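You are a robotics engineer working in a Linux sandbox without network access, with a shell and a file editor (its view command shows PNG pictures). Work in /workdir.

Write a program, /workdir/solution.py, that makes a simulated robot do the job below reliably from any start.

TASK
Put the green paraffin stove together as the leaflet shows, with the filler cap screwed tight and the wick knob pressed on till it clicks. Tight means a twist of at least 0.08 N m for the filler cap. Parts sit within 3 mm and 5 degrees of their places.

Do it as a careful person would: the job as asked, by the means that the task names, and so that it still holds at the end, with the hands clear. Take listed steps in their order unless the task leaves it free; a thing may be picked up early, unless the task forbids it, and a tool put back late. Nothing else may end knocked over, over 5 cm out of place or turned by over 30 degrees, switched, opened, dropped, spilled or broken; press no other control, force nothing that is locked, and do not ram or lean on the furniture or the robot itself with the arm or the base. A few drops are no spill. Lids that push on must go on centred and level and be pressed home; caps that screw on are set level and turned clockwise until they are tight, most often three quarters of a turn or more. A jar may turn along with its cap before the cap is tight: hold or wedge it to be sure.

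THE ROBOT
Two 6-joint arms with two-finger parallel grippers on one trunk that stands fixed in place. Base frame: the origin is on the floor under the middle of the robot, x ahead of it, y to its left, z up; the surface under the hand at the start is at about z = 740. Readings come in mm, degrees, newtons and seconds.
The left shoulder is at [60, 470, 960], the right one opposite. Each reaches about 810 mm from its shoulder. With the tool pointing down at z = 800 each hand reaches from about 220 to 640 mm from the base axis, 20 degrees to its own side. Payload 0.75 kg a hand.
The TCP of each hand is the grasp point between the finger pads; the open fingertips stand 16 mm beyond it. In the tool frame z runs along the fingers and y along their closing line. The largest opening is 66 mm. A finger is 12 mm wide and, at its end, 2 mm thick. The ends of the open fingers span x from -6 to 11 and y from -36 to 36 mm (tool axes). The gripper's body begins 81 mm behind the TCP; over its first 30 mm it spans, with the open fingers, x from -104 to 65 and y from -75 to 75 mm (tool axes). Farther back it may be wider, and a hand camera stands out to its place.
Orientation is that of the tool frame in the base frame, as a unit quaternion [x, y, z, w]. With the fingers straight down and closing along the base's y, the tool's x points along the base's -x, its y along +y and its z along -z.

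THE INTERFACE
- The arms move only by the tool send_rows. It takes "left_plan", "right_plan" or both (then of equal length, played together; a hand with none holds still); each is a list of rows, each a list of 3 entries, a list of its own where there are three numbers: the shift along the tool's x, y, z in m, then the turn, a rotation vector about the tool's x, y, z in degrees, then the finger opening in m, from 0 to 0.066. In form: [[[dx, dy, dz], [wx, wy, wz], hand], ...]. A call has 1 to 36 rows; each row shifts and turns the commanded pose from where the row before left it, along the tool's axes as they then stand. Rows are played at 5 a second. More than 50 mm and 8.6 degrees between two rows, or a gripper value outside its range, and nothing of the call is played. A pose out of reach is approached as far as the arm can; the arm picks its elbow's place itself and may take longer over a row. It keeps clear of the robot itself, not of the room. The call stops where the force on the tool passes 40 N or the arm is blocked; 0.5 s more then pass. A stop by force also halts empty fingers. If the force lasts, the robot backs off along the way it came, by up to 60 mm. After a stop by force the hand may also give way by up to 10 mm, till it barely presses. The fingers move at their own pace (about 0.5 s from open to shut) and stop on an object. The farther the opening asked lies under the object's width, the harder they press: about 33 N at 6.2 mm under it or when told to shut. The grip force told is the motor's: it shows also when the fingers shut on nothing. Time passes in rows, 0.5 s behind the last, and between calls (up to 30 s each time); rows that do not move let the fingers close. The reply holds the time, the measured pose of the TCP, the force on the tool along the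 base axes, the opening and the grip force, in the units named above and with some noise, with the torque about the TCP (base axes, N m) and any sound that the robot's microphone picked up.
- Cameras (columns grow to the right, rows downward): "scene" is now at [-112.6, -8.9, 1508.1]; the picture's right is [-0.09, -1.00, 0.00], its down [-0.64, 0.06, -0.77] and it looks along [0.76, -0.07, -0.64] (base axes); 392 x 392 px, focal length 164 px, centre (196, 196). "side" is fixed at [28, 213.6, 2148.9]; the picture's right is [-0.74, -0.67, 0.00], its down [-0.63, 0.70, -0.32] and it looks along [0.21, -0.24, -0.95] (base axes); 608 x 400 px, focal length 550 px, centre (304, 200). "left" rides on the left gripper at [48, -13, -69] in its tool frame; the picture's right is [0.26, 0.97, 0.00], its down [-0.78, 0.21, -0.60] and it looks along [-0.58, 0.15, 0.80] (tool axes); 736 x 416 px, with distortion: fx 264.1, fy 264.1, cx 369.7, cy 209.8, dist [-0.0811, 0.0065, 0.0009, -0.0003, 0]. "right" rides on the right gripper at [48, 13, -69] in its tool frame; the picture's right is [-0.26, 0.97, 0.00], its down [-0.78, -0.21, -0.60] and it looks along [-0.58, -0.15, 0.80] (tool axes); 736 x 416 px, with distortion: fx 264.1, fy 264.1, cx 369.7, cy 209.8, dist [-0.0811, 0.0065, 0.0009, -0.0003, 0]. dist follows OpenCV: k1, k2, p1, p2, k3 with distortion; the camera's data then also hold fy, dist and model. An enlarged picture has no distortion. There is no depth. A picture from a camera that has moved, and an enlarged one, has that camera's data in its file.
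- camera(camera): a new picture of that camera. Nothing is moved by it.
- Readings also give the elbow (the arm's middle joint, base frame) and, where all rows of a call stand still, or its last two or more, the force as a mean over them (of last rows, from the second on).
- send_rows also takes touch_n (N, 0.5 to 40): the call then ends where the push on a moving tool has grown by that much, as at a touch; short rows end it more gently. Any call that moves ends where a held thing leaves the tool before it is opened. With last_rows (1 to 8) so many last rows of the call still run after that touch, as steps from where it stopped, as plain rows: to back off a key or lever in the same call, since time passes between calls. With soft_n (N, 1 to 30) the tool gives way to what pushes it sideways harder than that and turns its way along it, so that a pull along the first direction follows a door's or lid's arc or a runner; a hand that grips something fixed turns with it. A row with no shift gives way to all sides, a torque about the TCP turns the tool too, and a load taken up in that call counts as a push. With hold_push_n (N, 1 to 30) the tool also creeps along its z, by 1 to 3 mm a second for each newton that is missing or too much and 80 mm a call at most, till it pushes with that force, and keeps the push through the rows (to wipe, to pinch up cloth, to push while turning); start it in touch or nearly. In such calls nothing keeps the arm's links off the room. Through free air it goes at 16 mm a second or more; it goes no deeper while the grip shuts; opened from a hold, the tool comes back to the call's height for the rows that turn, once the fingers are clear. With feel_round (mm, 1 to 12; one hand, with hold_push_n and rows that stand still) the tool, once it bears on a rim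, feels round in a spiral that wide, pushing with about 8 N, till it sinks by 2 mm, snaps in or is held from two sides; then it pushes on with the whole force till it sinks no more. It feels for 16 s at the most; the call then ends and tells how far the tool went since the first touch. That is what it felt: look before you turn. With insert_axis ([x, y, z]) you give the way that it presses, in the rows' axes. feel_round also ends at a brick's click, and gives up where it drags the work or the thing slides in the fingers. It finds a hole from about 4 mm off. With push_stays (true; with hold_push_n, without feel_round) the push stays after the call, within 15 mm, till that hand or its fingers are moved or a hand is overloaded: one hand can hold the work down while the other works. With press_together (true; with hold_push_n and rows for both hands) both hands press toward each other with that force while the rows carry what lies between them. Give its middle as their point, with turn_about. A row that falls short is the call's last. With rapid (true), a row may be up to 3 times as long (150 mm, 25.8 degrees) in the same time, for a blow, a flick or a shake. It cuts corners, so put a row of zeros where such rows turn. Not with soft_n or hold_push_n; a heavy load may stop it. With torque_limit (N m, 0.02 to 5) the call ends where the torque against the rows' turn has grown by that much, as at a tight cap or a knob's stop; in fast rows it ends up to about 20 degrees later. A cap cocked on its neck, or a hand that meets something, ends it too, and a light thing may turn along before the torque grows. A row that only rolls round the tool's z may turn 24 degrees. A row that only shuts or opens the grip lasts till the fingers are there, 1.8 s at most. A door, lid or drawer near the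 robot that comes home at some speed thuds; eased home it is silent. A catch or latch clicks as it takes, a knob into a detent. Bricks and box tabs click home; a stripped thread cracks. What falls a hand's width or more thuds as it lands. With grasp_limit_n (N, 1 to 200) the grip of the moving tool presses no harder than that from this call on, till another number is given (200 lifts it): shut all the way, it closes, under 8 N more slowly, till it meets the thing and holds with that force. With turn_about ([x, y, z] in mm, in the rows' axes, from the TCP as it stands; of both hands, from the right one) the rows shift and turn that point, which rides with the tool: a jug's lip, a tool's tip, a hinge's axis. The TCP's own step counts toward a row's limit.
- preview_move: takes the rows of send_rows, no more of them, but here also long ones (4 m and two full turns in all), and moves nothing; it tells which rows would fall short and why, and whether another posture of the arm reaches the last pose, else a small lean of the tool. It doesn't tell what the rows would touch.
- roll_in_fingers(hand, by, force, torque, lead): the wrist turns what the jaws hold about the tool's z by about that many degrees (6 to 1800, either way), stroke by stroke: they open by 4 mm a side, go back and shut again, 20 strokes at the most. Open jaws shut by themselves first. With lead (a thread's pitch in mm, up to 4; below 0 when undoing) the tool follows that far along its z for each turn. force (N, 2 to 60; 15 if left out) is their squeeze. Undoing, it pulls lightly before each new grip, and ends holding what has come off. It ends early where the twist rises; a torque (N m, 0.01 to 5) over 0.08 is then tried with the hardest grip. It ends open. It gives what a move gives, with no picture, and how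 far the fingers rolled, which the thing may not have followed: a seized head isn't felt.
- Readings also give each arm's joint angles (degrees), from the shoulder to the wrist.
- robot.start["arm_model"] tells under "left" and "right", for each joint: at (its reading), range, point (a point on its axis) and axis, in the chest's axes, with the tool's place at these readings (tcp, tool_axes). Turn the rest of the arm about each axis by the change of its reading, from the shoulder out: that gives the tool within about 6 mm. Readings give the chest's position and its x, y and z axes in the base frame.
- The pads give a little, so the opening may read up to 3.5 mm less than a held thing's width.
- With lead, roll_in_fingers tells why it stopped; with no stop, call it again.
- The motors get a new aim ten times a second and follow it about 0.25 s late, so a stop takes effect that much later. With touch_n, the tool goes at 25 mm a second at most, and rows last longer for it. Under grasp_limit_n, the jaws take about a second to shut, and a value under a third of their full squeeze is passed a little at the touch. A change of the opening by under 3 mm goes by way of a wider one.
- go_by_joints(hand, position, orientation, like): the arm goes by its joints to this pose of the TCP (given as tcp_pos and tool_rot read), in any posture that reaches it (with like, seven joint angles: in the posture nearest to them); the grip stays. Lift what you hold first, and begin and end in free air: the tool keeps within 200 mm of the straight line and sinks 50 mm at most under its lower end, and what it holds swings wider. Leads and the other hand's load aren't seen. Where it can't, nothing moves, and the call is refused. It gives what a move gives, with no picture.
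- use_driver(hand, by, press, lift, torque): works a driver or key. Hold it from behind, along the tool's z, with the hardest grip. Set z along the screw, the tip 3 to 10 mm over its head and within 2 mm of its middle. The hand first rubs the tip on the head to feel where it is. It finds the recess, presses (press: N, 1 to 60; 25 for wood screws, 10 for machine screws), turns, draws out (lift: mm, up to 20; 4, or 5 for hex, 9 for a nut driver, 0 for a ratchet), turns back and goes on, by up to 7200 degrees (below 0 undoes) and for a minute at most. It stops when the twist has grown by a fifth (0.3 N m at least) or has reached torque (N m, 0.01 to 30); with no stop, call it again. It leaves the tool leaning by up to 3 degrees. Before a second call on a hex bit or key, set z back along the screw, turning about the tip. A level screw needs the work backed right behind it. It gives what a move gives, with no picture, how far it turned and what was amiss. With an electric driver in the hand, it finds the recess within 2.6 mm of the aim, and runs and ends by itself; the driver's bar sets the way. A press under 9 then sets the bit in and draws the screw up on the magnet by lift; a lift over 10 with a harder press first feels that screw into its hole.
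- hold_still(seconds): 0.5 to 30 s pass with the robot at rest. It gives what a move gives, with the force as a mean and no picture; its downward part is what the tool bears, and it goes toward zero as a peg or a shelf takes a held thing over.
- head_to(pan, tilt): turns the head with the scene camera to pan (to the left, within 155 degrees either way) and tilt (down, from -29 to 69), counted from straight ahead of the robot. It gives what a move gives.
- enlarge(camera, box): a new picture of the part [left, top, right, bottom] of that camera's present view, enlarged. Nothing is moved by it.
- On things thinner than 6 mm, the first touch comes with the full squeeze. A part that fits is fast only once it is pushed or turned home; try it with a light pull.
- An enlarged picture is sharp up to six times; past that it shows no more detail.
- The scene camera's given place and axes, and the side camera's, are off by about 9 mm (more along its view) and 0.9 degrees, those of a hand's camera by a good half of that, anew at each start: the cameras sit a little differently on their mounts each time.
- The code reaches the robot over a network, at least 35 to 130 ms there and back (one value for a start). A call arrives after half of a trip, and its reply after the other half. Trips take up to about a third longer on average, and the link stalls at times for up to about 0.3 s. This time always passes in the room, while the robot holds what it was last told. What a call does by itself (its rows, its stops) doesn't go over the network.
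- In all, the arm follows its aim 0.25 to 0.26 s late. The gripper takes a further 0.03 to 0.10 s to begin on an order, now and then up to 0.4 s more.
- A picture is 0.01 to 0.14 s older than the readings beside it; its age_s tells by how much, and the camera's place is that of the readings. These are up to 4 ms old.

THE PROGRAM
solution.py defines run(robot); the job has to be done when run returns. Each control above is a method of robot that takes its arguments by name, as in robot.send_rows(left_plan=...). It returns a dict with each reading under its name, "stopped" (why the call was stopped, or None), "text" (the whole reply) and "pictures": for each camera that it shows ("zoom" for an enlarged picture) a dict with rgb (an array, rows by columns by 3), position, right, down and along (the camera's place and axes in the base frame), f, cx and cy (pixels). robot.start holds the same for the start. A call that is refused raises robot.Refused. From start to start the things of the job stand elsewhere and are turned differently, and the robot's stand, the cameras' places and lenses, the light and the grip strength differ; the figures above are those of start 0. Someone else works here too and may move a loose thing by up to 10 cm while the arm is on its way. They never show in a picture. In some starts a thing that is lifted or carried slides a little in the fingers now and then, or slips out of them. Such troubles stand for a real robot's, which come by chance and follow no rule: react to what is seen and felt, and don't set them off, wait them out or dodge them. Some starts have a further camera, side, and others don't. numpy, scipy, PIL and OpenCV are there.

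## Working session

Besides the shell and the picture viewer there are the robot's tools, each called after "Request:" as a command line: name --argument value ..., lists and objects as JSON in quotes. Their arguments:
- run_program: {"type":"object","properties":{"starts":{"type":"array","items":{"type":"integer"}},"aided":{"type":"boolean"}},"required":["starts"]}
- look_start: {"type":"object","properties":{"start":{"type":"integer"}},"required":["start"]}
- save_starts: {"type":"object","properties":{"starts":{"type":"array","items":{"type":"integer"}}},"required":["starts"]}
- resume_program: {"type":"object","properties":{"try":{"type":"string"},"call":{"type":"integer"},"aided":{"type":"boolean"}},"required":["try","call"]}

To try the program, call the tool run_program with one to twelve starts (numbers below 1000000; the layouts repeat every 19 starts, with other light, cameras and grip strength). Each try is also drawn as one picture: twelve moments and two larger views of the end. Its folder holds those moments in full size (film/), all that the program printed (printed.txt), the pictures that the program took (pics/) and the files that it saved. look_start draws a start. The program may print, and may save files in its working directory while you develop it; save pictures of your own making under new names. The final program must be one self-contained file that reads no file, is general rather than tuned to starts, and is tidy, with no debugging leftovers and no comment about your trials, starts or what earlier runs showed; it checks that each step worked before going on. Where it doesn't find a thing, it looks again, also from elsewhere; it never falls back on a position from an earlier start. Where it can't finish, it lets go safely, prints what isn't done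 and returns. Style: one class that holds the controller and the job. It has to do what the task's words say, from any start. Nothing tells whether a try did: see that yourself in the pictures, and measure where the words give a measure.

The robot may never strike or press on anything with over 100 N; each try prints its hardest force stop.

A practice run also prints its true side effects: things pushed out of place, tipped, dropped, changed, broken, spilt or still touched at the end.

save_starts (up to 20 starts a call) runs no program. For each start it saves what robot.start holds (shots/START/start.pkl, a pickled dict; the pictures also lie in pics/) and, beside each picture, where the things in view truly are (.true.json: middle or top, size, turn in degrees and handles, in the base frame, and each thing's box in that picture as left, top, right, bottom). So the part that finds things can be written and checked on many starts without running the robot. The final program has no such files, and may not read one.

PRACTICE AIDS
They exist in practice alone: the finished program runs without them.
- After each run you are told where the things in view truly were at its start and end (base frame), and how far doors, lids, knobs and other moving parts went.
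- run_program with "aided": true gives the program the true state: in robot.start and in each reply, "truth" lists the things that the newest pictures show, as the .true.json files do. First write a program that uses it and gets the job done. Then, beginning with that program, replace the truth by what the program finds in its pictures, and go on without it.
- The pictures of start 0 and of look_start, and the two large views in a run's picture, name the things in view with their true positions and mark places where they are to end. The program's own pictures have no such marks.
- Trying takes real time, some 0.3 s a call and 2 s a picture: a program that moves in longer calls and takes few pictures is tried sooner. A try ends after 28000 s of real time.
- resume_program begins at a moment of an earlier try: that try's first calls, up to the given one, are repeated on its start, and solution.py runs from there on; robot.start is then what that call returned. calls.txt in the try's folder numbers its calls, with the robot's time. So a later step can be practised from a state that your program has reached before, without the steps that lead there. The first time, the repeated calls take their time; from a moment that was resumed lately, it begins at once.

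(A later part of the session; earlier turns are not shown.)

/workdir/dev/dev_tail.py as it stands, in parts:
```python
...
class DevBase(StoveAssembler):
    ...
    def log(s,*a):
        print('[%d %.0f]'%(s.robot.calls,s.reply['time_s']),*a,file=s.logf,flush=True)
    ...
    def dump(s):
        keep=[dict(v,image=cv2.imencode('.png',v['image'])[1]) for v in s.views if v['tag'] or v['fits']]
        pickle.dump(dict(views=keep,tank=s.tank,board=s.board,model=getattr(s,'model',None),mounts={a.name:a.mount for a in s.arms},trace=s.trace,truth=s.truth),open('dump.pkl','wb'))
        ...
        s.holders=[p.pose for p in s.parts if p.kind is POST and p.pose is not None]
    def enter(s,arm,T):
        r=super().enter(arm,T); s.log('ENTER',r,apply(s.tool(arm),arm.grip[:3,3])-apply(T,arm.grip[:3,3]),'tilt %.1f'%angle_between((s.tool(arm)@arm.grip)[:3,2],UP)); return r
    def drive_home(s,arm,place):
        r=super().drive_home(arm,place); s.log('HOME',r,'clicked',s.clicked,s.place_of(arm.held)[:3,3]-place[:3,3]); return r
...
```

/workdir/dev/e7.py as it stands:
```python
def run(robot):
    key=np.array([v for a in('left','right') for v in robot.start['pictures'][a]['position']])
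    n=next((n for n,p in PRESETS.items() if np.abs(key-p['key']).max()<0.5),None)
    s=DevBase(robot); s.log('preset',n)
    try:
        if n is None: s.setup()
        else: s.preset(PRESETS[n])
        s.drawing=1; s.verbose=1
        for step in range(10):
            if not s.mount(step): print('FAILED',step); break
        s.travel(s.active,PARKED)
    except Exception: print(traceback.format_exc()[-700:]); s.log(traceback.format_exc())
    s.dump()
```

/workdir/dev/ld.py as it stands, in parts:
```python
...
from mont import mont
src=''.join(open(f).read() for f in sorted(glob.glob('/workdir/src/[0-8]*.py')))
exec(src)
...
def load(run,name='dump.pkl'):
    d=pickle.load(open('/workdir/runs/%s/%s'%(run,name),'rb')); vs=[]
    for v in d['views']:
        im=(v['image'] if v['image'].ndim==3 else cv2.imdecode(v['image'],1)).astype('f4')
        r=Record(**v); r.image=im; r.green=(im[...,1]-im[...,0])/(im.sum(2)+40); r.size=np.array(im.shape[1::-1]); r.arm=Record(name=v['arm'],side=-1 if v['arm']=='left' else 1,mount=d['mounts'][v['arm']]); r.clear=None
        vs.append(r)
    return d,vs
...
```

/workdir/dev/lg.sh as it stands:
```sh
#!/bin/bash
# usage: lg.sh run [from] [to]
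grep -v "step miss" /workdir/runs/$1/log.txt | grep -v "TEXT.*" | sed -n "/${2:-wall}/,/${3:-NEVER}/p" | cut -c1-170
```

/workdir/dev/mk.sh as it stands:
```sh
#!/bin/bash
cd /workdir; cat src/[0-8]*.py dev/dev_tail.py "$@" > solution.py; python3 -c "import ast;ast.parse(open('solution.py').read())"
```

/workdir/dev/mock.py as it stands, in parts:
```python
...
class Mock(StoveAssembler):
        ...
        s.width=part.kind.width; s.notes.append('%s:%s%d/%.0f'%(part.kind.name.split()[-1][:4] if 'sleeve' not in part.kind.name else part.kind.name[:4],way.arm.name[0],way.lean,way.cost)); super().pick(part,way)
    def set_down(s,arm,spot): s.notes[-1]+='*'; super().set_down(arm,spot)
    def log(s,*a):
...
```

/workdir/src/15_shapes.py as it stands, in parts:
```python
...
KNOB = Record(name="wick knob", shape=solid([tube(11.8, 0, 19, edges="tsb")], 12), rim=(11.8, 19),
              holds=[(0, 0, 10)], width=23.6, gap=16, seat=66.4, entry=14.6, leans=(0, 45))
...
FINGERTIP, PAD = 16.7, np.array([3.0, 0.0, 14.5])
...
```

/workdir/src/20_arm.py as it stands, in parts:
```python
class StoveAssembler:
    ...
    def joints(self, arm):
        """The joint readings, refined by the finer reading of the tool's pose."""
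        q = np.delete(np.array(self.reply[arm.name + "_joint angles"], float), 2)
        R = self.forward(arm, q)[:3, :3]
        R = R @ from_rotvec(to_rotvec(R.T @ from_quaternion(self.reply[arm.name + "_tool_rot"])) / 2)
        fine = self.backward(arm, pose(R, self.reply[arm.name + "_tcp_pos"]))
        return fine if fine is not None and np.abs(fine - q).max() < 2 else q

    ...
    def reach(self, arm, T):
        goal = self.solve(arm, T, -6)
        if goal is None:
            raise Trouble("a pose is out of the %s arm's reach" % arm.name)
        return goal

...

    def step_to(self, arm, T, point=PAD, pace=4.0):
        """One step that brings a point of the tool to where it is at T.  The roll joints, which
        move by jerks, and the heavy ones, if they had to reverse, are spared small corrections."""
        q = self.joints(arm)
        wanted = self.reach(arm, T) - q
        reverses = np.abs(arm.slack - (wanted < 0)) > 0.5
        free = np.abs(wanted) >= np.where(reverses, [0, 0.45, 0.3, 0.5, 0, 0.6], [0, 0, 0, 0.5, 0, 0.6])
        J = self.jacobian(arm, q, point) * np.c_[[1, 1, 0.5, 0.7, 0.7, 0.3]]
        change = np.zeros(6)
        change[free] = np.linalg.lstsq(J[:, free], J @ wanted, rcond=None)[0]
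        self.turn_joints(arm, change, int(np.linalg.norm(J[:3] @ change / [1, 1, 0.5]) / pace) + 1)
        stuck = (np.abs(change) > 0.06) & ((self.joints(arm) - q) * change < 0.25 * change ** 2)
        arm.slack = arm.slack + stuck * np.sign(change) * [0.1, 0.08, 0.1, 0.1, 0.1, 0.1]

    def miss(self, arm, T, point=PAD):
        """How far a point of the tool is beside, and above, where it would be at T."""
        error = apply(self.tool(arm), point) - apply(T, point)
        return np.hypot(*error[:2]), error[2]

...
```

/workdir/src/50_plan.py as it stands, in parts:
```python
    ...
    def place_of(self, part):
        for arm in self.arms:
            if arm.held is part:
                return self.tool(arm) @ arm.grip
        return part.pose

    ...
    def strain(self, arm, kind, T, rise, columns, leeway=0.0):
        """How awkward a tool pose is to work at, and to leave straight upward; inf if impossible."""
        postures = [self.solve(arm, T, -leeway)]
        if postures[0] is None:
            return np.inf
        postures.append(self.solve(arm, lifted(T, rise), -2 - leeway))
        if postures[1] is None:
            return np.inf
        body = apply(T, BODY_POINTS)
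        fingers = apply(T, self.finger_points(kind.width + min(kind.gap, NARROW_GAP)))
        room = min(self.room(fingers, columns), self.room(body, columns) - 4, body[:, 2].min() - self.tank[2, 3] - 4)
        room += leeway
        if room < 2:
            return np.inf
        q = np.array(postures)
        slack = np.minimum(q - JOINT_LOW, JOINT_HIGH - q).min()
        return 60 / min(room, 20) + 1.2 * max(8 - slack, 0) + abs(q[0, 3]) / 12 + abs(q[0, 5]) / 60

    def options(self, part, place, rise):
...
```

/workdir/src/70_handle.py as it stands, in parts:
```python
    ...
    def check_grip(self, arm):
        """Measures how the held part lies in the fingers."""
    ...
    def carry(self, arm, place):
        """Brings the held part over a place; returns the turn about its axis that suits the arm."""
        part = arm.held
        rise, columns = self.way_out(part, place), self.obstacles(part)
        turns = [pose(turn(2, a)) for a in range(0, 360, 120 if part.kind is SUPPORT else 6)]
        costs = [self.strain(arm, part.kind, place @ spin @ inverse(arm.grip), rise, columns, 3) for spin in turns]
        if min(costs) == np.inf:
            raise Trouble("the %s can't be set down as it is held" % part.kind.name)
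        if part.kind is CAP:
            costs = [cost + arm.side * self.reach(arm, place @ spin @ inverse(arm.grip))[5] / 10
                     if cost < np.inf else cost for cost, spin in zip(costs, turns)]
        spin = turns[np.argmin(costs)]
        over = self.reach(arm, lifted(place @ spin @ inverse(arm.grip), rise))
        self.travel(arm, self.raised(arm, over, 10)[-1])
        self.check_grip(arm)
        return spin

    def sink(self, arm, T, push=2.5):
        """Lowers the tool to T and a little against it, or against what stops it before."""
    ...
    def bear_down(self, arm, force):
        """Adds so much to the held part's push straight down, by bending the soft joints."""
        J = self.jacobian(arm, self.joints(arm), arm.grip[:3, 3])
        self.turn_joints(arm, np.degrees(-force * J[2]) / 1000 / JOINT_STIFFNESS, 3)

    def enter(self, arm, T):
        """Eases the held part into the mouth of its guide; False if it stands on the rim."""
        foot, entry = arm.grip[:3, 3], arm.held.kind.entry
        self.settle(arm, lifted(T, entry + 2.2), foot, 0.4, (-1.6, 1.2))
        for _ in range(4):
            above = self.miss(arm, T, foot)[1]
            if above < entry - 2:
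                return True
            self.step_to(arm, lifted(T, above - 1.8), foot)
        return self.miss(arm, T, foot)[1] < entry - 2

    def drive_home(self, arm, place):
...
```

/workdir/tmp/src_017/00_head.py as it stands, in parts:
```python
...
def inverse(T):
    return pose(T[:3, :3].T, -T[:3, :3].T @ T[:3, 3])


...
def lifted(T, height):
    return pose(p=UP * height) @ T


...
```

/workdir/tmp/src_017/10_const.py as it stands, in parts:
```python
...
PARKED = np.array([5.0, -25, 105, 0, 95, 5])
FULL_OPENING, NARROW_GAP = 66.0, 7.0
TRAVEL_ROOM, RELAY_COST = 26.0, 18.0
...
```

```bash
cd /workdir; cp -r src tmp/src_018; python3 - <<'EOF'
def sub(f,a,b):
    s=open('/workdir/src/'+f).read(); assert s.count(a)==1,(f,a,s.count(a)); open('/workdir/src/'+f,'w').write(s.replace(a,b))
sub('20_arm.py','''    def step_to(self, arm, T, point=PAD, pace=4.0):
        """One step that brings a point of the tool to where it is at T.  The roll joints, which
        move by jerks, and the heavy ones, if they had to reverse, are spared small corrections."""
        q = self.joints(arm)
        wanted = self.reach(arm, T) - q
        reverses = np.abs(arm.slack - (wanted < 0)) > 0.5
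''','''    def step_to(self, arm, T, point=PAD, pace=4.0, sparing=True):
        """One step that brings a point of the tool to where it is at T.  The roll joints, which
        move by jerks, and the heavy ones, if they had to reverse, are spared small corrections."""
        q = self.joints(arm)
        wanted = self.reach(arm, T) - q
        reverses = sparing & (np.abs(arm.slack - (wanted < 0)) > 0.5)
''')
sub('70_handle.py','''        for _ in range(4):
            above = self.miss(arm, T, foot)[1]
            if above < entry - 2:
                return True
            self.step_to(arm, lifted(T, above - 1.8), foot)
        return self.miss(arm, T, foot)[1] < entry - 2
''','''        above, descent, owed = self.miss(arm, T, foot)[1], 1.8, 0.0
        for _ in range(10):
            if above < entry - 2 or owed > 7:
                break
            self.step_to(arm, lifted(T, above - 1.8), foot, sparing=descent > 0.7)
            descent = above - self.miss(arm, T, foot)[1]
            above, owed = above - descent, max(owed + 1.8 - max(descent, 0), 0)
        return above < entry - 2
''')
sub('70_handle.py','''        part = arm.held
        self.sink(arm, place @ inverse(arm.grip))
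        for push in range(5 if part.kind is KNOB else 3):
            if push:
                self.bear_down(arm, 3.5)
            if part.kind is KNOB and self.clicked:
                return True
            self.check_grip(arm)
            down = self.place_of(part)[2, 3] - place[2, 3] < 2.6
            if down and part.kind is not KNOB:
                break
        return down
''','''        part, stalls = arm.held, 0
        self.sink(arm, place @ inverse(arm.grip))
        while not (part.kind is KNOB and self.clicked):
            self.check_grip(arm)
            height = self.place_of(part)[2, 3]
            down = height - place[2, 3] < 2.6
            if stalls == (4 if part.kind is KNOB else 2) or down and part.kind is not KNOB:
                return down
            self.bear_down(arm, 3.5)
            stalls += down or self.place_of(part)[2, 3] > height - 3
        return True
''')
sub('50_plan.py','''        return 60 / min(room, 20) + 1.2 * max(8 - slack, 0) + abs(q[0, 3]) / 12 + abs(q[0, 5]) / 60
''','''        stretch = max(EASY_ELBOW - q[:, 2].min(), 0)
        return 60 / min(room, 20) + 1.2 * max(8 - slack, 0) + stretch / 2.5 + abs(q[0, 3]) / 12 + abs(q[0, 5]) / 60
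''')
sub('10_const.py','''FULL_OPENING, NARROW_GAP''','''EASY_ELBOW = 48.0
FULL_OPENING, NARROW_GAP''')
EOF
grep -n "PARKED =" src/*.py; python3 - <<'EOF'
s=open('/workdir/dev/mock.py').read()
s=s.replace("    def set_down(s,arm,spot):","""    def enter(s,arm,T):
        s.notes[-1]+='(e%.0f)'%s.reach(arm,lifted(T,arm.held.kind.entry+8))[2]; return super().enter(arm,T)
    def set_down(s,arm,spot):""")
open('/workdir/dev/mock.py','w').write(s)
EOF
(timeout 560 python3 dev/mock.py 0 1 2 3 4 9 12 2>&1 | tail -20) > tmp/m1.txt & timeout 560 python3 dev/mock.py 7 10 13 15 16 18 2>&1 | tail -20 > tmp/m2.txt; wait; cat tmp/m1.txt tmp/m2.txt
```

```text
src/10_const.py:8:PARKED = np.array([5.0, -25, 105, 0, 95, 5])
0 [425. -30.] 541s 364calls 84pics cpu7 cap:r0/12(e68) knob:r15/12(e78) narr:l20/8(e51) wide:l25/10(e61) spre:r10/4(e52) shie:r15/5(e67) post:r20/6(e46) post:r15/5(e46) post:r0/3(e66) supp:l20/6(e36)
1 [425.  20.] 588s 393calls 88pics cpu9 cap:r10/11* cap:r0/3(e48) knob:r5/5(e47) narr:l10/4(e52) wide:l15/7(e61) spre:r20/7(e52) shie:r25/6(e66) post:r30/11(e47) post:r25/10(e44) post:r0/3(e48) supp:l10/5(e50)
2 [475. 170.] 644s 437calls 96pics cpu20 cap:l0/5(e93) knob:r20/11* knob:l10/6(e53) narr:l0/3(e65) wide:l20/5(e91) spre:l20/5(e88) shie:r25/8* shie:l0/3(e67) post:l35/10(e87) post:r0/3* post:l0/3(e84) post:r40/15(e49) supp:l0/4(e72)
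3 [425.  70.] 641s 423calls 92pics cpu19 cap:r0/3* cap:l0/4(e81) knob:r15/8(e47) narr:l10/4(e69) wide:l5/4(e61) spre:r30/11(e51) shie:r35/10(e64) post:r0/3* post:l15/5(e51) post:r35/12(e40) post:r10/4(e47) supp:l0/4(e59)
4 [425. 120.] 651s 443calls 96pics cpu26 cap:r25/8* cap:l0/5(e93) knob:r25/14(e47) narr:l0/3(e68) wide:l0/3(e68) spre:l20/7(e90) shie:l25/6(e98) post:r0/3* post:l5/4(e47) post:r0/3* post:l0/3(e87) post:r25/6(e56) supp:l0/4(e73)
9 [475. 270.] 546s 381calls 88pics cpu9 cap:l15/11* cap:l0/3(e109) knob:l0/3(e63) narr:l10/4(e94) wide:l0/3(e83) spre:l10/7(e91) shie:l30/8(e115) post:l15/5(e77) post:l20/7(e114) post:l30/7(e111) supp:l0/3(e89)
12 [475.  20.] 545s 369calls 84pics cpu12 cap:r0/4(e25) knob:r15/10(e47) narr:l20/6(e55) wide:l25/7(e64) spre:l20/6(e51) shie:r30/8(e63) post:r40/14(e49) post:r35/12(e51) post:r10/4(e51) supp:l20/8(e48)
7 [525. 170.] 759s 512calls 108pics cpu22 cap:l10/4* cap:l0/3(e82) knob:r30/13* knob:l20/7(e53) narr:l20/6(e78) wide:l10/4(e64) spre:r15/15* spre:l15/5(e69) shie:r45/27* shie:l40/16(e94) post:l40/15(e80) post:r5/4* post:l5/4(e76) post:r15/5* post:l10/4(e56) supp:l0/3(e56)
10 [525.  20.] 634s 414calls 92pics cpu19 cap:r35/10* cap:l0/6(e30) knob:r25/9(e47) narr:l25/9(e47) wide:l30/11(e57) spre:r35/12(e48) shie:r35/9(e56) post:r45/17(e36) post:r15/5* post:l10/4(e48) post:r20/6(e54) supp:l30/12(e46)
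13 [475. 170.] 699s 462calls 100pics cpu23 cap:r5/9* cap:l0/3(e93) knob:r5/4* knob:l10/4(e54) narr:l20/5(e91) wide:l0/3(e66) spre:r25/6* spre:l0/3(e62) shie:l35/11(e104) post:l35/10(e87) post:r0/3* post:l0/3(e84) post:r40/15(e49) supp:l0/3(e72)
15 [475. 120.] 714s 477calls 100pics cpu27 cap:r5/4* cap:l0/4(e83) knob:r35/13(e48) narr:l20/6(e81) wide:l5/4(e61) spre:l10/4(e65) shie:r25/11* shie:l10/5(e69) post:r0/3* post:l15/5(e47) post:r0/3* post:l0/3(e75) post:r25/6(e39) supp:l0/3(e60)
16 [475. 120.] 769s 511calls 104pics cpu28 cap:r0/3* cap:l0/3(e83) knob:r35/10(e48) narr:l0/3(e51) wide:l5/4(e61) spre:r25/8* spre:l15/5(e72) shie:r35/10* shie:l15/5(e76) post:r0/3* post:l15/5(e47) post:r0/3* post:l0/3(e75) post:r25/6(e39) supp:l0/3(e60)
18 [475. -30.] 545s 378calls 84pics cpu7 cap:r0/3(e56) knob:r10/6(e55) narr:r15/5(e49) wide:l30/11(e56) spre:r15/7(e45) shie:r25/6(e69) post:r30/11(e48) post:r20/6(e40) post:r0/3(e50) supp:l40/16(e46)
```

```bash
cd /workdir; python3 - <<'EOF'
def sub(f,a,b):
    s=open('/workdir/src/'+f).read(); assert s.count(a)==1,(f,a,s.count(a)); open('/workdir/src/'+f,'w').write(s.replace(a,b))
sub('50_plan.py','''        return 60 / min(room, 20) + 1.2 * max(8 - slack, 0) + stretch / 2.5 + abs(q[0, 3]) / 12 + abs(q[0, 5]) / 60
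''','''        return (60 / min(room, 20) + 1.2 * max(8 - slack, 0) + stretch / 2.5 + (stretch / 9) ** 2
                + abs(q[0, 3]) / 12 + abs(q[0, 5]) / 60)
''')
EOF
timeout 500 python3 dev/mock.py 12 10; dev/mk.sh tmp/presets.py dev/e7.py
```

```text
12 [475.  20.] 545s 369calls 84pics cpu14 cap:r0/4(e25) knob:r15/10(e47) narr:l20/6(e55) wide:l25/7(e64) spre:l20/6(e51) shie:r30/8(e63) post:r40/14(e49) post:r35/12(e51) post:r10/4(e51) supp:l20/8(e48)
10 [525.  20.] 634s 414calls 92pics cpu21 cap:r35/10* cap:l0/6(e30) knob:r25/9(e47) narr:l25/9(e47) wide:l30/11(e57) spre:r35/12(e48) shie:r35/9(e56) post:r45/17(e36) post:r15/5* post:l10/4(e48) post:r20/6(e54) supp:l30/12(e46)
```

Request:
run_program --starts '[37,21,29,35,24]' --aided true

```text
start 37: the program ran to its end; ended at 1860 s after 678 calls; force stops 0; side effects: none; picture: runs/019_start37/film.png
truly, at the start (base frame, mm): narrow burner sleeve middle [326.0, -16.0, 791.0], turned -10.0 degrees; wide burner sleeve middle [343.0, 237.0, 789.0], turned 110.0 degrees; flame spreader middle [356.0, -214.0, 764.0], turned -35.0 degrees; heat shield middle [570.0, -206.0, 791.0], turned 81.0 degrees; stove post middle [380.0, -345.0, 808.0], turned -90.0 degrees; stove post middle [435.0, -345.0, 808.0], turned -90.0 degrees; stove post middle [490.0, -345.0, 808.0], turned -90.0 degrees; pot support middle [552.0, 272.0, 763.0], turned 139.0 degrees; filler cap middle [314.0, -83.0, 754.0], turned 152.0 degrees; wick knob middle [485.0, -189.0, 761.0], turned -116.0 degrees; stove tank middle [475.0, -30.0, 796.0], turned -90.0 degrees; stove work board middle [495.0, -30.0, 756.0], turned -90.0 degrees
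truly, at the end (base frame, mm): narrow burner sleeve middle [326.0, -16.0, 791.0], turned -10.0 degrees; wide burner sleeve middle [343.0, 237.0, 789.0], turned 110.0 degrees; flame spreader middle [356.0, -214.0, 764.0], turned -35.0 degrees; heat shield middle [570.0, -206.0, 791.0], turned 81.0 degrees; stove post middle [380.0, -345.0, 808.0], turned -90.0 degrees; stove post middle [435.0, -345.0, 808.0], turned -90.0 degrees; stove post middle [490.0, -345.0, 808.0], turned -90.0 degrees; pot support middle [552.0, 272.0, 763.0], turned 139.0 degrees; filler cap middle [314.0, -83.0, 754.0], turned 152.0 degrees; wick knob middle [485.0, -189.0, 761.0], turned -116.0 degrees
filler cap: not to be found: filler cap
filler cap: not to be found: filler cap
filler cap: not to be found: filler cap
filler cap: not to be found: filler cap
filler cap: not to be found: filler cap
filler cap: not to be found: filler cap
FAILED 0

start 21: the program ran to its end; ended at 1018 s after 767 calls; force stops 0; side effects: none; picture: runs/019_start21/film.png
truly, at the start (base frame, mm): narrow burner sleeve middle [402.0, 30.0, 791.0], turned 177.0 degrees; wide burner sleeve middle [646.0, 251.0, 789.0], turned 88.0 degrees; flame spreader middle [417.0, -52.0, 764.0], turned 51.0 degrees; heat shield middle [575.0, -35.0, 791.0], turned -90.0 degrees; stove post middle [380.0, -145.0, 808.0], turned -90.0 degrees; stove post middle [435.0, -145.0, 808.0], turned -90.0 degrees; stove post middle [490.0, -145.0, 808.0], turned -90.0 degrees; pot support middle [423.0, 412.0, 763.0], turned 52.0 degrees; filler cap middle [348.0, -24.0, 759.0], turned -161.0 degrees; wick knob middle [589.0, -117.0, 761.0], turned 177.0 degrees; stove tank middle [475.0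, 170.0, 796.0], turned -90.0 degrees; stove work board middle [495.0, 170.0, 756.0], turned -90.0 degrees
truly, at the end (base frame, mm): narrow burner sleeve middle [475.0, 169.0, 865.0], turned -173.0 degrees; wide burner sleeve middle [475.0, 170.0, 863.0], turned 87.0 degrees; flame spreader middle [474.0, 169.0, 908.0], turned 74.0 degrees; heat shield middle [475.0, 169.0, 857.0], turned -53.0 degrees; stove post middle [547.0, 166.0, 868.0], turned -60.0 degrees; stove post middle [437.0, 108.0, 868.0], turned 171.0 degrees; stove post middle [441.0, 233.0, 868.0], turned -57.0 degrees; pot support middle [475.0, 169.0, 923.0], turned 28.0 degrees; filler cap middle [393.0, 172.0, 823.0], turned -73.0 degrees; wick knob middle [514.0, 96.0, 828.0], turned 121.0 degrees
pot support: the left arm was stopped: stopped in row 11 (left hand): the held thing left the tool; the commanded pose is now the measured one

start 29: the program ran to its end; ended at 975 s after 731 calls; force stops 0; side effects: none; picture: runs/019_start29/film.png
truly, at the start (base frame, mm): narrow burner sleeve middle [410.0, 200.0, 791.0], turned 145.0 degrees; wide burner sleeve middle [435.0, 324.0, 789.0], turned 170.0 degrees; flame spreader middle [445.0, -229.0, 764.0], turned -158.0 degrees; heat shield middle [658.0, -284.0, 791.0], turned -122.0 degrees; stove post middle [430.0, -295.0, 808.0], turned -90.0 degrees; stove post middle [485.0, -295.0, 808.0], turned -90.0 degrees; stove post middle [540.0, -295.0, 808.0], turned -90.0 degrees; pot support middle [594.0, 339.0, 763.0], turned -16.0 degrees; filler cap middle [634.0, -137.0, 759.0], turned 124.0 degrees; wick knob middle [379.0, 2.0, 761.0], turned -84.0 degrees; stove tank middle [525.0, 20.0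, 796.0], turned -90.0 degrees; stove work board middle [545.0, 20.0, 756.0], turned -90.0 degrees
truly, at the end (base frame, mm): narrow burner sleeve middle [525.0, 20.0, 865.0], turned 119.0 degrees; wide burner sleeve middle [524.0, 20.0, 863.0], turned 6.0 degrees; flame spreader middle [524.0, 20.0, 908.0], turned -2.0 degrees; heat shield middle [525.0, 21.0, 857.0], turned -113.0 degrees; stove post middle [596.0, 18.0, 868.0], turned 56.0 degrees; stove post middle [490.0, 83.0, 868.0], turned -51.0 degrees; stove post middle [487.0, -41.0, 868.0], turned -67.0 degrees; pot support middle [524.0, 21.0, 923.0], turned -92.0 degrees; filler cap middle [442.0, 23.0, 823.0], turned -177.0 degrees; wick knob middle [564.0, -53.0, 828.0], turned -68.0 degrees
heat shield: the heat shield is no longer where it was seen

start 35: the program ran to its end; ended at 1074 s after 562 calls; force stops 0; side effects: stove inner on the floor; picture: runs/019_start35/film.png
truly, at the start (base frame, mm): narrow burner sleeve middle [328.0, 205.0, 791.0], turned -179.0 degrees; wide burner sleeve middle [353.0, 433.0, 789.0], turned -114.0 degrees; flame spreader middle [642.0, -158.0, 764.0], turned 76.0 degrees; heat shield middle [625.0, -51.0, 791.0], turned -92.0 degrees; stove post middle [380.0, -195.0, 808.0], turned -90.0 degrees; stove post middle [435.0, -195.0, 808.0], turned -90.0 degrees; stove post middle [490.0, -195.0, 808.0], turned -90.0 degrees; pot support middle [527.0, 418.0, 763.0], turned -119.0 degrees; filler cap middle [345.0, -121.0, 759.0], turned -42.0 degrees; wick knob middle [543.0, -29.0, 761.0], turned 61.0 degrees; stove tank middle [475.0, 120.0, 796.0], turned -90.0 degrees; stove work board middle [495.0, 120.0, 756.0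], turned -90.0 degrees
truly, at the end (base frame, mm): narrow burner sleeve middle [-180.0, 1440.0, 21.0], turned 118.0 degrees; wide burner sleeve middle [353.0, 433.0, 789.0], turned -114.0 degrees; flame spreader middle [642.0, -158.0, 764.0], turned 76.0 degrees; heat shield middle [625.0, -51.0, 791.0], turned -92.0 degrees; stove post middle [380.0, -195.0, 808.0], turned -90.0 degrees; stove post middle [435.0, -195.0, 808.0], turned -90.0 degrees; stove post middle [490.0, -195.0, 808.0], turned -90.0 degrees; pot support middle [527.0, 418.0, 763.0], turned -119.0 degrees; filler cap middle [391.0, 122.0, 823.0], turned -85.0 degrees; wick knob middle [514.0, 48.0, 828.0], turned 72.0 degrees
truly, parts that move: yellow box front wall turns from 90 (shut) to 0 (open) degrees: -0 at the start, -0 to -0 on the way, -0 at the end
narrow sleeve: the left arm was stopped: stopped in row 12 (left hand): the held thing left the tool; the commanded pose is now the measured one
narrow sleeve: the narrow sleeve is no longer where it was seen
narrow sleeve: not to be found: narrow sleeve
narrow sleeve: not to be found: narrow sleeve
narrow sleeve: not to be found: narrow sleeve
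narrow sleeve: not to be found: narrow sleeve
FAILED 2

start 24: the program ran to its end; ended at 249 s after 126 calls; force stops 0; side effects: none; picture: runs/019_start24/film.png
truly, at the start (base frame, mm): narrow burner sleeve middle [359.0, 275.0, 791.0], turned -94.0 degrees; wide burner sleeve middle [295.0, 418.0, 789.0], turned 6.0 degrees; flame spreader middle [301.0, -126.0, 764.0], turned 153.0 degrees; heat shield middle [571.0, -147.0, 791.0], turned 169.0 degrees; stove post middle [330.0, -195.0, 808.0], turned -90.0 degrees; stove post middle [385.0, -195.0, 808.0], turned -90.0 degrees; stove post middle [440.0, -195.0, 808.0], turned -90.0 degrees; pot support middle [450.0, 440.0, 763.0], turned 171.0 degrees; filler cap middle [577.0, 73.0, 759.0], turned -4.0 degrees; wick knob middle [286.0, 129.0, 761.0], turned 19.0 degrees; stove tank middle [425.0, 120.0, 796.0], turned -90.0 degrees; stove work board middle [445.0, 120.0, 756.0], turned -90.0 degrees
truly, at the end (base frame, mm): narrow burner sleeve middle [359.0, 275.0, 791.0], turned -94.0 degrees; wide burner sleeve middle [295.0, 418.0, 789.0], turned 6.0 degrees; flame spreader middle [301.0, -126.0, 764.0], turned 153.0 degrees; heat shield middle [571.0, -147.0, 791.0], turned 169.0 degrees; stove post middle [330.0, -195.0, 808.0], turned -90.0 degrees; stove post middle [385.0, -195.0, 808.0], turned -90.0 degrees; stove post middle [440.0, -195.0, 808.0], turned -90.0 degrees; pot support middle [450.0, 440.0, 763.0], turned 171.0 degrees; filler cap middle [577.0, 73.0, 759.0], turned -4.0 degrees; wick knob middle [286.0, 129.0, 761.0], turned 19.0 degrees
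filler cap: no arm can take the filler cap to its place
filler cap: no arm can take the filler cap to its place
filler cap: no arm can take the filler cap to its place
filler cap: no arm can take the filler cap to its place
filler cap: no arm can take the filler cap to its place
filler cap: no arm can take the filler cap to its place
FAILED 0
```

```bash
cd /workdir; dev/lg.sh 019_start35 "MARK part2" | head -50 | cut -c1-170; echo; dev/lg.sh 019_start21 "MARK part9" | cut -c1-170 | head -40; ls runs/019_start35/ | head -5;  ls runs/019_start35/film
```

```text
[255 427] MARK part2 real 691
[255 427] PICK narrow sleeve left (0, 0, 66) 0 312 at [331.45 205.65 751.27]
[258 436] fit NARROW pic 258 sup 0.86/158 d [-0.4  0.4  0.1  0.1  0.  -0. ] tilt 0.1
[265 444] fit NARROW pic 265 sup 0.87/158 d [ 0.1 -0.1 -0.4  0.1  0.   0. ] tilt 0.1
[270 448] held NARROW pic 270 sup 0.92/155 d [-0.2  0.2  0.4 -0.3 -0.6 -0. ] tilt 0.8
[270 448] picked width 40.9 24.3 grip [ 2.39  0.51 80.45]
[270 448] MARK held2 real 720
[271] SAID send_rows ['heard: thud, thud', 'stopped in row 12 (left hand): the held thing left the tool; the commanded pose is now the measured one']
[272 452] TROUBLE the left arm was stopped: stopped in row 12 (left hand): the held thing left the tool; the commanded pose is now the measured one
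[282 464] LOCATE narrow sleeve None
[284 470] LOCATE narrow sleeve [476.17 122.49 832.42]
[284 470] PICK narrow sleeve left (0, 0, 66) 0 324 at [476.17 122.49 832.42]
[286 477] fit NARROW pic 286 sup 0.22/158 d [-0.2  0.2  0.2 -0.1  0.  -0. ] tilt 0.1
[286 477] TROUBLE the narrow sleeve is no longer where it was seen
[295 487] LOCATE narrow sleeve None
[297 491] LOCATE narrow sleeve None
[316 524] LOCATE narrow sleeve None
[335 569] LOCATE narrow sleeve None
[353 611] LOCATE narrow sleeve None
[353 611] TROUBLE not to be found: narrow sleeve
[362 632] LOCATE narrow sleeve None
[364 636] LOCATE narrow sleeve None
[383 668] LOCATE narrow sleeve None
[402 714] LOCATE narrow sleeve None
[420 756] LOCATE narrow sleeve None
[420 756] TROUBLE not to be found: narrow sleeve
[429 778] LOCATE narrow sleeve None
[431 783] LOCATE narrow sleeve None
[450 815] LOCATE narrow sleeve None
[469 860] LOCATE narrow sleeve None
[487 903] LOCATE narrow sleeve None
[487 903] TROUBLE not to be found: narrow sleeve
[496 925] LOCATE narrow sleeve None
[498 929] LOCATE narrow sleeve None
[517 961] LOCATE narrow sleeve None
[536 1006] LOCATE narrow sleeve None
[554 1049] LOCATE narrow sleeve None
[554 1049] TROUBLE not to be found: narrow sleeve
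[561 1069] MOUNTED 2 False

[701 935] MARK part9 real 1841
[701 935] PICK pot support left (-40, 0, 12) 0 360 at [414.68 413.76 751.62]
[704 944] fit SUPPORT pic 704 sup 0.71/312 d [-0.   0.   0.2 -0.1  0.2 -0. ] tilt 0.1
[711 951] fit SUPPORT pic 711 sup 0.75/193 d [ 0.1  0.   0.5  0.2  0.  -0.1] tilt 0.1
[717 956] held SUPPORT pic 717 sup 0.74/178 d [-0.1 -0.2  0.2  0.6 -0.1  0.4] tilt 0.5
[717 956] picked width 5.4 33.0 grip [-36.61  -0.06  25.62]
[717 956] MARK held9 real 1892
[718] SAID send_rows ['stopped in row 11 (left hand): the held thing left the tool; the commanded pose is now the measured one']
[719 962] TROUBLE the left arm was stopped: stopped in row 11 (left hand): the held thing left the tool; the commanded pose is now the measured one
[729 973] LOCATE pot support [388.12 398.95 751.57]
[729 973] PICK pot support left (-40, 0, 12) 0 360 at [388.12 398.95 751.57]
[731 976] fit SUPPORT pic 731 sup 0.72/313 d [ 0.3  0.2  0.4 -0.   0.2  0. ] tilt 0.2
[738 983] fit SUPPORT pic 738 sup 0.72/196 d [-0.  -0.4  0.4  0.1 -0.  -0.2] tilt 0.1
[744 988] held SUPPORT pic 744 sup 0.72/175 d [ 0.7  0.3  0.3 -0.2 -0.3  0.3] tilt 0.4
[744 988] picked width 5.4 32.9 grip [-37.56   0.07  26.38]
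[744 988] MARK held9x real 1964
[746 995] held SUPPORT pic 746 sup 0.69/176 d [ 0.   0.1 -0.2  0.3 -0.   0.1] tilt 1.2
[747 995] fit TANK pic 747 sup 0.94/19 d [ 0.  -0.7 -0.  -0.  -0.   0. ] tilt 0.0
[753 1001] ENTER True [-0.28  0.09 10.99] tilt 0.3
[756 1004] SINK from [-0.28  0.09 10.99] to [ 1.2  -0.72  0.64] F [4.4, -4.4, 11.0]
[757 1004] held SUPPORT pic 757 sup 0.59/141 d [-0.   0.  -0.2  0.2  0.1 -0. ] tilt 0.5
[757 1004] HOME True clicked False [ 1.17 -0.66  0.45]
[765 1014] fit SUPPORT pic 765 sup 0.59/291 d [-0.8 -0.  -0.8  0.1 -0.2  0.4] tilt 0.7
[766 1014] fit TANK pic 766 sup 0.71/35 d [ 0.1 -0.5 -0.1 -0.  -0.   0. ] tilt 0.0
[766 1014] INSPECT pot support [ 0.44 -0.6  -0.39] tilt 0.7
[766 1014] MOUNTED 9 True
calls.txt
dump.pkl
film
film.png
log.txt
00_0s.png
01_51s.png
02_82s.png
03_126s.png
04_188s.png
05_268s.png
06_333s.png
07_460s.png
08_656s.png
09_858s.png
10_953s.png
11_1074s.png
```

View /workdir/runs/019_start35/film.png

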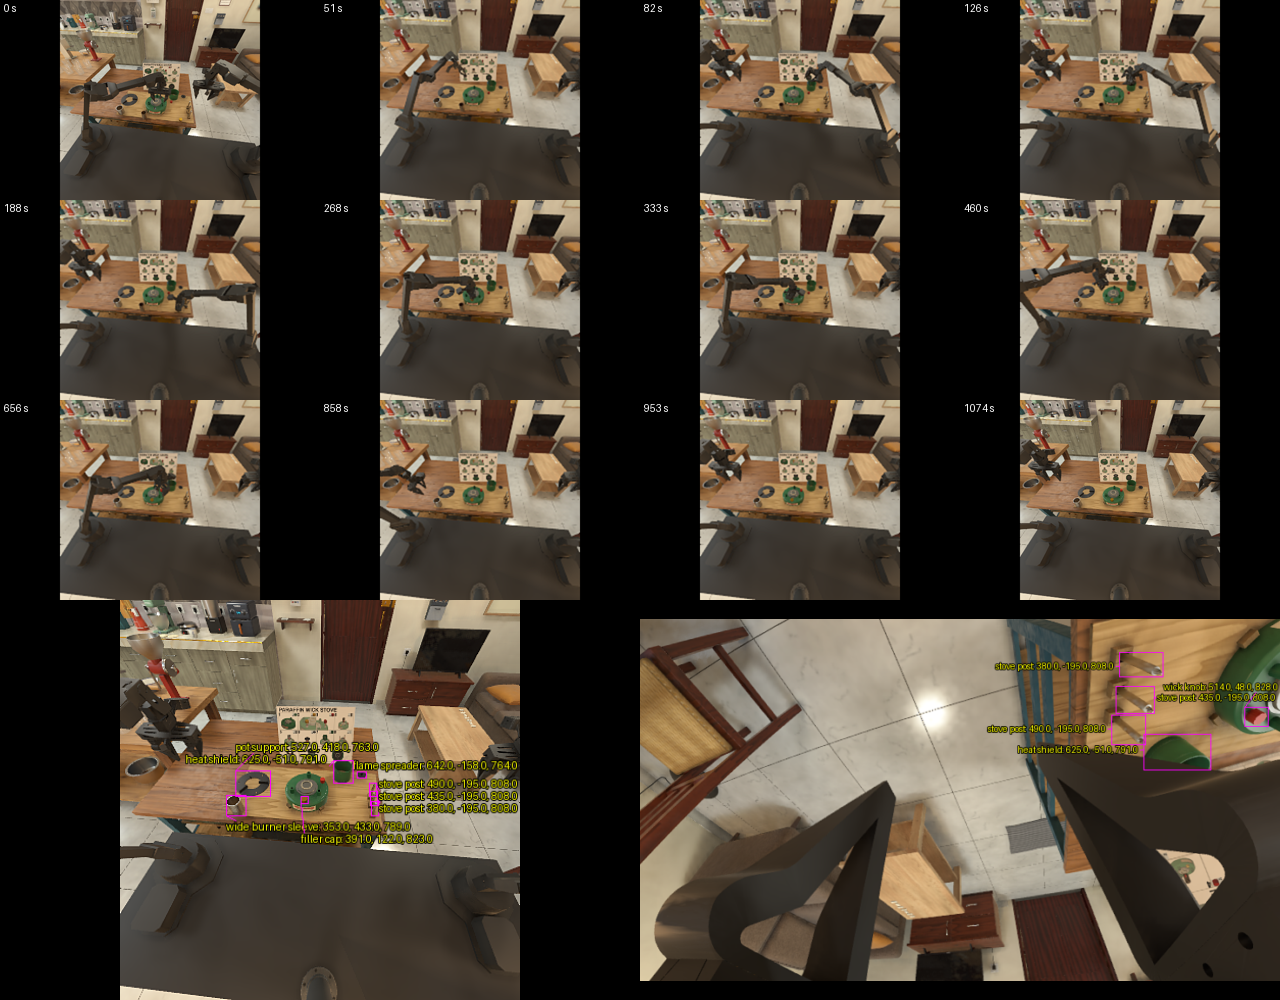

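```bash
cd /workdir; python3 - <<'EOF'
import pickle,numpy as np
np.set_printoptions(precision=1,suppress=True,linewidth=170)
for run,a,b in (('019_start35',265,274),('019_start21',711,721)):
    d=pickle.load(open('runs/%s/dump.pkl'%run,'rb'))
    for t in d['trace']:
        if a<=t['n']<=b: print(t['n'],t['t'],t['tool'][:3,3],t['rows'],t['w'],t['g'],t['F'],t['q'])
EOF
sed -n '268,274p' runs/019_start35/calls.txt | cut -c1-1500; ls runs/019_start35 | tail -30; ls runs/019_start35/pics | wc -l
```

```text
266 444.4 [332.9 203.9 831.8] 1 58.0 0.1 [0.6, -1.1, 5.1] [ 44.1  18.3 112.1   1.   50.   -4.9]
267 445.8 [332.9 203.7 831.5] 0 40.9 24.4 [1.8, 0.4, 7.5] [ 44.2  18.3 112.1   0.9  50.   -4.8]
268 446.8 [330.7 205.4 834.7] 2 40.9 24.5 [-1.6, 0.2, -7.2] [ 44.1  18.  111.8   1.1  51.5  -4.9]
269 448.2 [332.9 204.8 845.8] 4 40.9 24.3 [-1.4, 0.5, -8.4] [ 44.   16.4 111.7   1.   52.   -5. ]
272 452.1 [359.6 185.7 955. ] 23 0.0 17.6 [-7.1, 6.9, -3.9] [43.3 13.3 92.9  1.2 75.2 -3.8]
274 454.7 [359.9 185.5 955.1] 0 8.0 0.1 [4.5, -3.9, 2.5] [43.2 13.3 92.8  1.2 75.2 -3.8]
712 952.1 [378.7 400.3 778.6] 1 21.6 0.1 [-2.5, -0.4, 4.2] [ 13.   19.1 125.7  -0.7  32.8  34. ]
713 952.9 [380.6 400.1 778.1] 1 21.6 0.1 [-1.9, -1.0, 4.1] [ 12.9  19.1 125.8  -0.5  32.2  33.8]
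714 954.3 [380.6 400.5 778. ] 0 5.4 33.2 [-2.7, 0.7, 4.9] [ 12.9  19.2 125.8  -0.6  32.2  33.8]
715 955.2 [380.1 400.9 782.8] 2 5.4 33.2 [5.4, -0.5, -9.8] [ 12.9  18.3 125.7  -0.8  33.1  33.8]
716 956.4 [380.7 399.7 792.5] 3 5.4 33.0 [6.7, -2.3, -8.5] [ 13.   16.6 125.8  -0.5  34.3  33.9]
719 961.6 [380.6 399.9 935.2] 24 0.0 25.6 [-3.3, -0.1, -1.8] [ 12.9  -1.4 116.2  -0.6  61.5  34. ]
721 963.8 [380.9 399.5 935.4] 0 7.9 0.0 [-1.6, 0.6, -0.9] [ 12.9  -1.4 116.2  -0.5  61.4  34.1]
268 446.8 s send_rows
269 448.2 s send_rows
270 448.2 s enlarge
271 451.3 s send_rows
272 452.1 s go_by_joints
273 452.9 s go_by_joints
274 454.7 s send_rows
film.png
log.txt
marks.pkl
o0077_CAP.jpg
o0084_CAP.jpg
o0089_CAP.jpg
o0091_CAP.jpg
o0107_CAP.jpg
o0114_CAP.jpg
o0119_CAP.jpg
o0122_CAP.jpg
o0123_TANK.jpg
o0138_CAP.jpg
o0155_CAP.jpg
o0168_CAP.jpg
o0182_CAP.jpg
o0195_CAP.jpg
o0205_KNOB.jpg
o0212_KNOB.jpg
o0224_KNOB.jpg
o0226_KNOB.jpg
o0227_TANK.jpg
o0247_KNOB.jpg
o0258_NARROW.jpg
o0265_NARROW.jpg
o0270_NARROW.jpg
o0286_NARROW.jpg
pics
printed.txt
solution.py
364
```

```bash
cd /workdir; python3 - <<'EOF'
import glob,re,numpy as np
for f in sorted(glob.glob('runs/01[89]*/log.txt')):
    out=[]
    prev=''
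    for l in open(f):
        m=re.match(r'\[(\d+) \d+\] held (\w+) pic \d+ sup ([\d.]+)/\d+ d \[(.*)\]',l)
        if m:
            d=np.array(m[4].split(),float)
            if np.linalg.norm(d[:3])>1.8 or np.linalg.norm(d[3:5])>3.2 or float(m[3])<0.55: out.append('%s %s %s %s'%(m[1],m[2],m[3],d))
    print(f,len(out)); print('\n'.join('   '+o for o in out))
EOF
for r in 21 29; do echo "== $r"; grep -E "TROUBLE|INSPECT|ENTER False|HOME False|SAID|STROKE True|RELAY|MOUNTED 9" runs/019_start$r/log.txt | cut -c1-150; done
```

```text
runs/018_start0/log.txt 2
   102 CAP 0.73 [-1.  -2.1  1.4  0.1  0.3  0. ]
   349 SHIELD 0.62 [-3.2 -0.9  0.9 -0.1 -1.7 -0. ]
runs/018_start12/log.txt 1
   382 SHIELD 0.77 [-2.  -0.8  0.8 -0.4 -0.6 -0. ]
runs/018_start7/log.txt 9
   219 KNOB 0.54 [ 0.2  0.2 -0.3  0.1  0.7  0. ]
   255 KNOB 0.48 [ 0.1 -0.7  0.7  1.   0.6  0. ]
   257 KNOB 0.49 [ 0.2 -0.1 -0.4 -1.1 -0.7  0. ]
   275 KNOB 0.49 [ 0.1 -0.1 -0.1  0.1 -0.   0. ]
   277 KNOB 0.44 [ 0.  -0.1  0.  -0.7 -0.3 -0. ]
   513 SHIELD 0.75 [-3.6 -2.1  0.4  0.9 -0.8 -0. ]
   543 SHIELD 0.74 [-2.7 -0.4  0.   0.1 -0.3 -0. ]
   545 SHIELD 0.73 [ 0.5 -0.4 -3.8 -1.1 -0.7  0. ]
   651 POST 0.74 [ 0.3 -0.1 -5.2 -0.9  0.5  0. ]
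runs/018_start9/log.txt 1
   414 SHIELD 0.71 [-1.8  1.4  0.4  0.1 -0.4  0. ]
runs/019_start21/log.txt 3
   405 SHIELD 0.80 [-1.8 -2.1  2.1  0.3 -0.4  0. ]
   407 SHIELD 0.75 [-0.1  0.2 -3.4  2.1  0.   0. ]
   592 POST 0.95 [-0.2  0.6 -2.1 -0.2 -0.4  0. ]
runs/019_start24/log.txt 0

runs/019_start29/log.txt 5
   99 CAP 0.84 [ 0.2  0.   0.5  0.2 -3.3  0. ]
   221 CAP 0.48 [-0.8  3.7 -5.8 -6.3 -2.7 -0. ]
   447 SHIELD 0.61 [-3.5 -4.4 -1.4  1.3  0.5 -0. ]
   449 SHIELD 0.70 [-1.  -0.5  2.3 -0.   0.8 -0. ]
   459 SHIELD 0.71 [ 1.8  1.7 -8.2  4.  -7.8  0.1]
runs/019_start35/log.txt 1
   122 CAP 0.74 [ 0.4 -0.1 -3.  -0.   0.4  0. ]
runs/019_start37/log.txt 0

== 21
[163] SAID send_rows ['stopped in row 6 (left hand): the torque grew by the amount asked; the commanded pose is now the measured one']
[169 321] STROKE True
[192 352] RELAY [339.   -12.85 751.7 ]
[248] SAID send_rows ['heard: snap']
[291 468] INSPECT narrow sleeve [ 0.08  0.2  -0.22] tilt 0.1
[341 519] INSPECT wide sleeve [-0.1   0.91  0.04] tilt 0.1
[383 562] INSPECT flame spreader [-0.78 -0.23 -0.18] tilt 0.1
[405 591] RELAY [372.21 -15.44 751.7 ]
[477 678] INSPECT heat shield [0.01 0.3  0.16] tilt 0.1
[530 739] INSPECT post [ 1.02 -0.08 -0.73] tilt 0.3
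[558 775] RELAY [333.08   5.32 751.7 ]
[624 855] INSPECT post [-0.51  0.44 -0.15] tilt 0.3
[670 907] HOME False clicked False [-1.24 -1.35  5.86]
[701 935] INSPECT post [ 0.39 -0.33  0.03] tilt 0.1
[718] SAID send_rows ['stopped in row 11 (left hand): the held thing left the tool; the commanded pose is now the measured one']
[719 962] TROUBLE the left arm was stopped: stopped in row 11 (left hand): the held thing left the tool; the commanded pose is now the measured one
[766 1014] INSPECT pot support [ 0.44 -0.6  -0.39] tilt 0.7
[766 1014] MOUNTED 9 True
== 29
[97 206] RELAY [395.57 127.92 751.81]
[214] SAID send_rows ['stopped in row 4 (left hand): the torque grew by the amount asked; the commanded pose is now the measured one']
[220 370] STROKE True
[268] SAID send_rows ['heard: snap']
[322 483] INSPECT narrow sleeve [0.01 0.31 0.09] tilt 0.1
[366 537] INSPECT wide sleeve [-0.32 -0.05  0.2 ] tilt 0.1
[415 596] INSPECT flame spreader [-0.13 -0.18 -0.14] tilt 0.1
[417 602] TROUBLE the heat shield is no longer where it was seen
[486 681] INSPECT heat shield [ 0.42 -0.76  0.9 ] tilt 0.8
[538 746] INSPECT post [0.14 0.02 0.19] tilt 0.3
[562 774] RELAY [386.35  47.06 751.81]
[632 856] INSPECT post [-0.11  0.08 -0.42] tilt 0.3
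[679 909] INSPECT post [-0.33 -0.4   0.09] tilt 0.1
[730 970] INSPECT pot support [0.54 0.92 0.62] tilt 0.2
[730 970] MOUNTED 9 True
```

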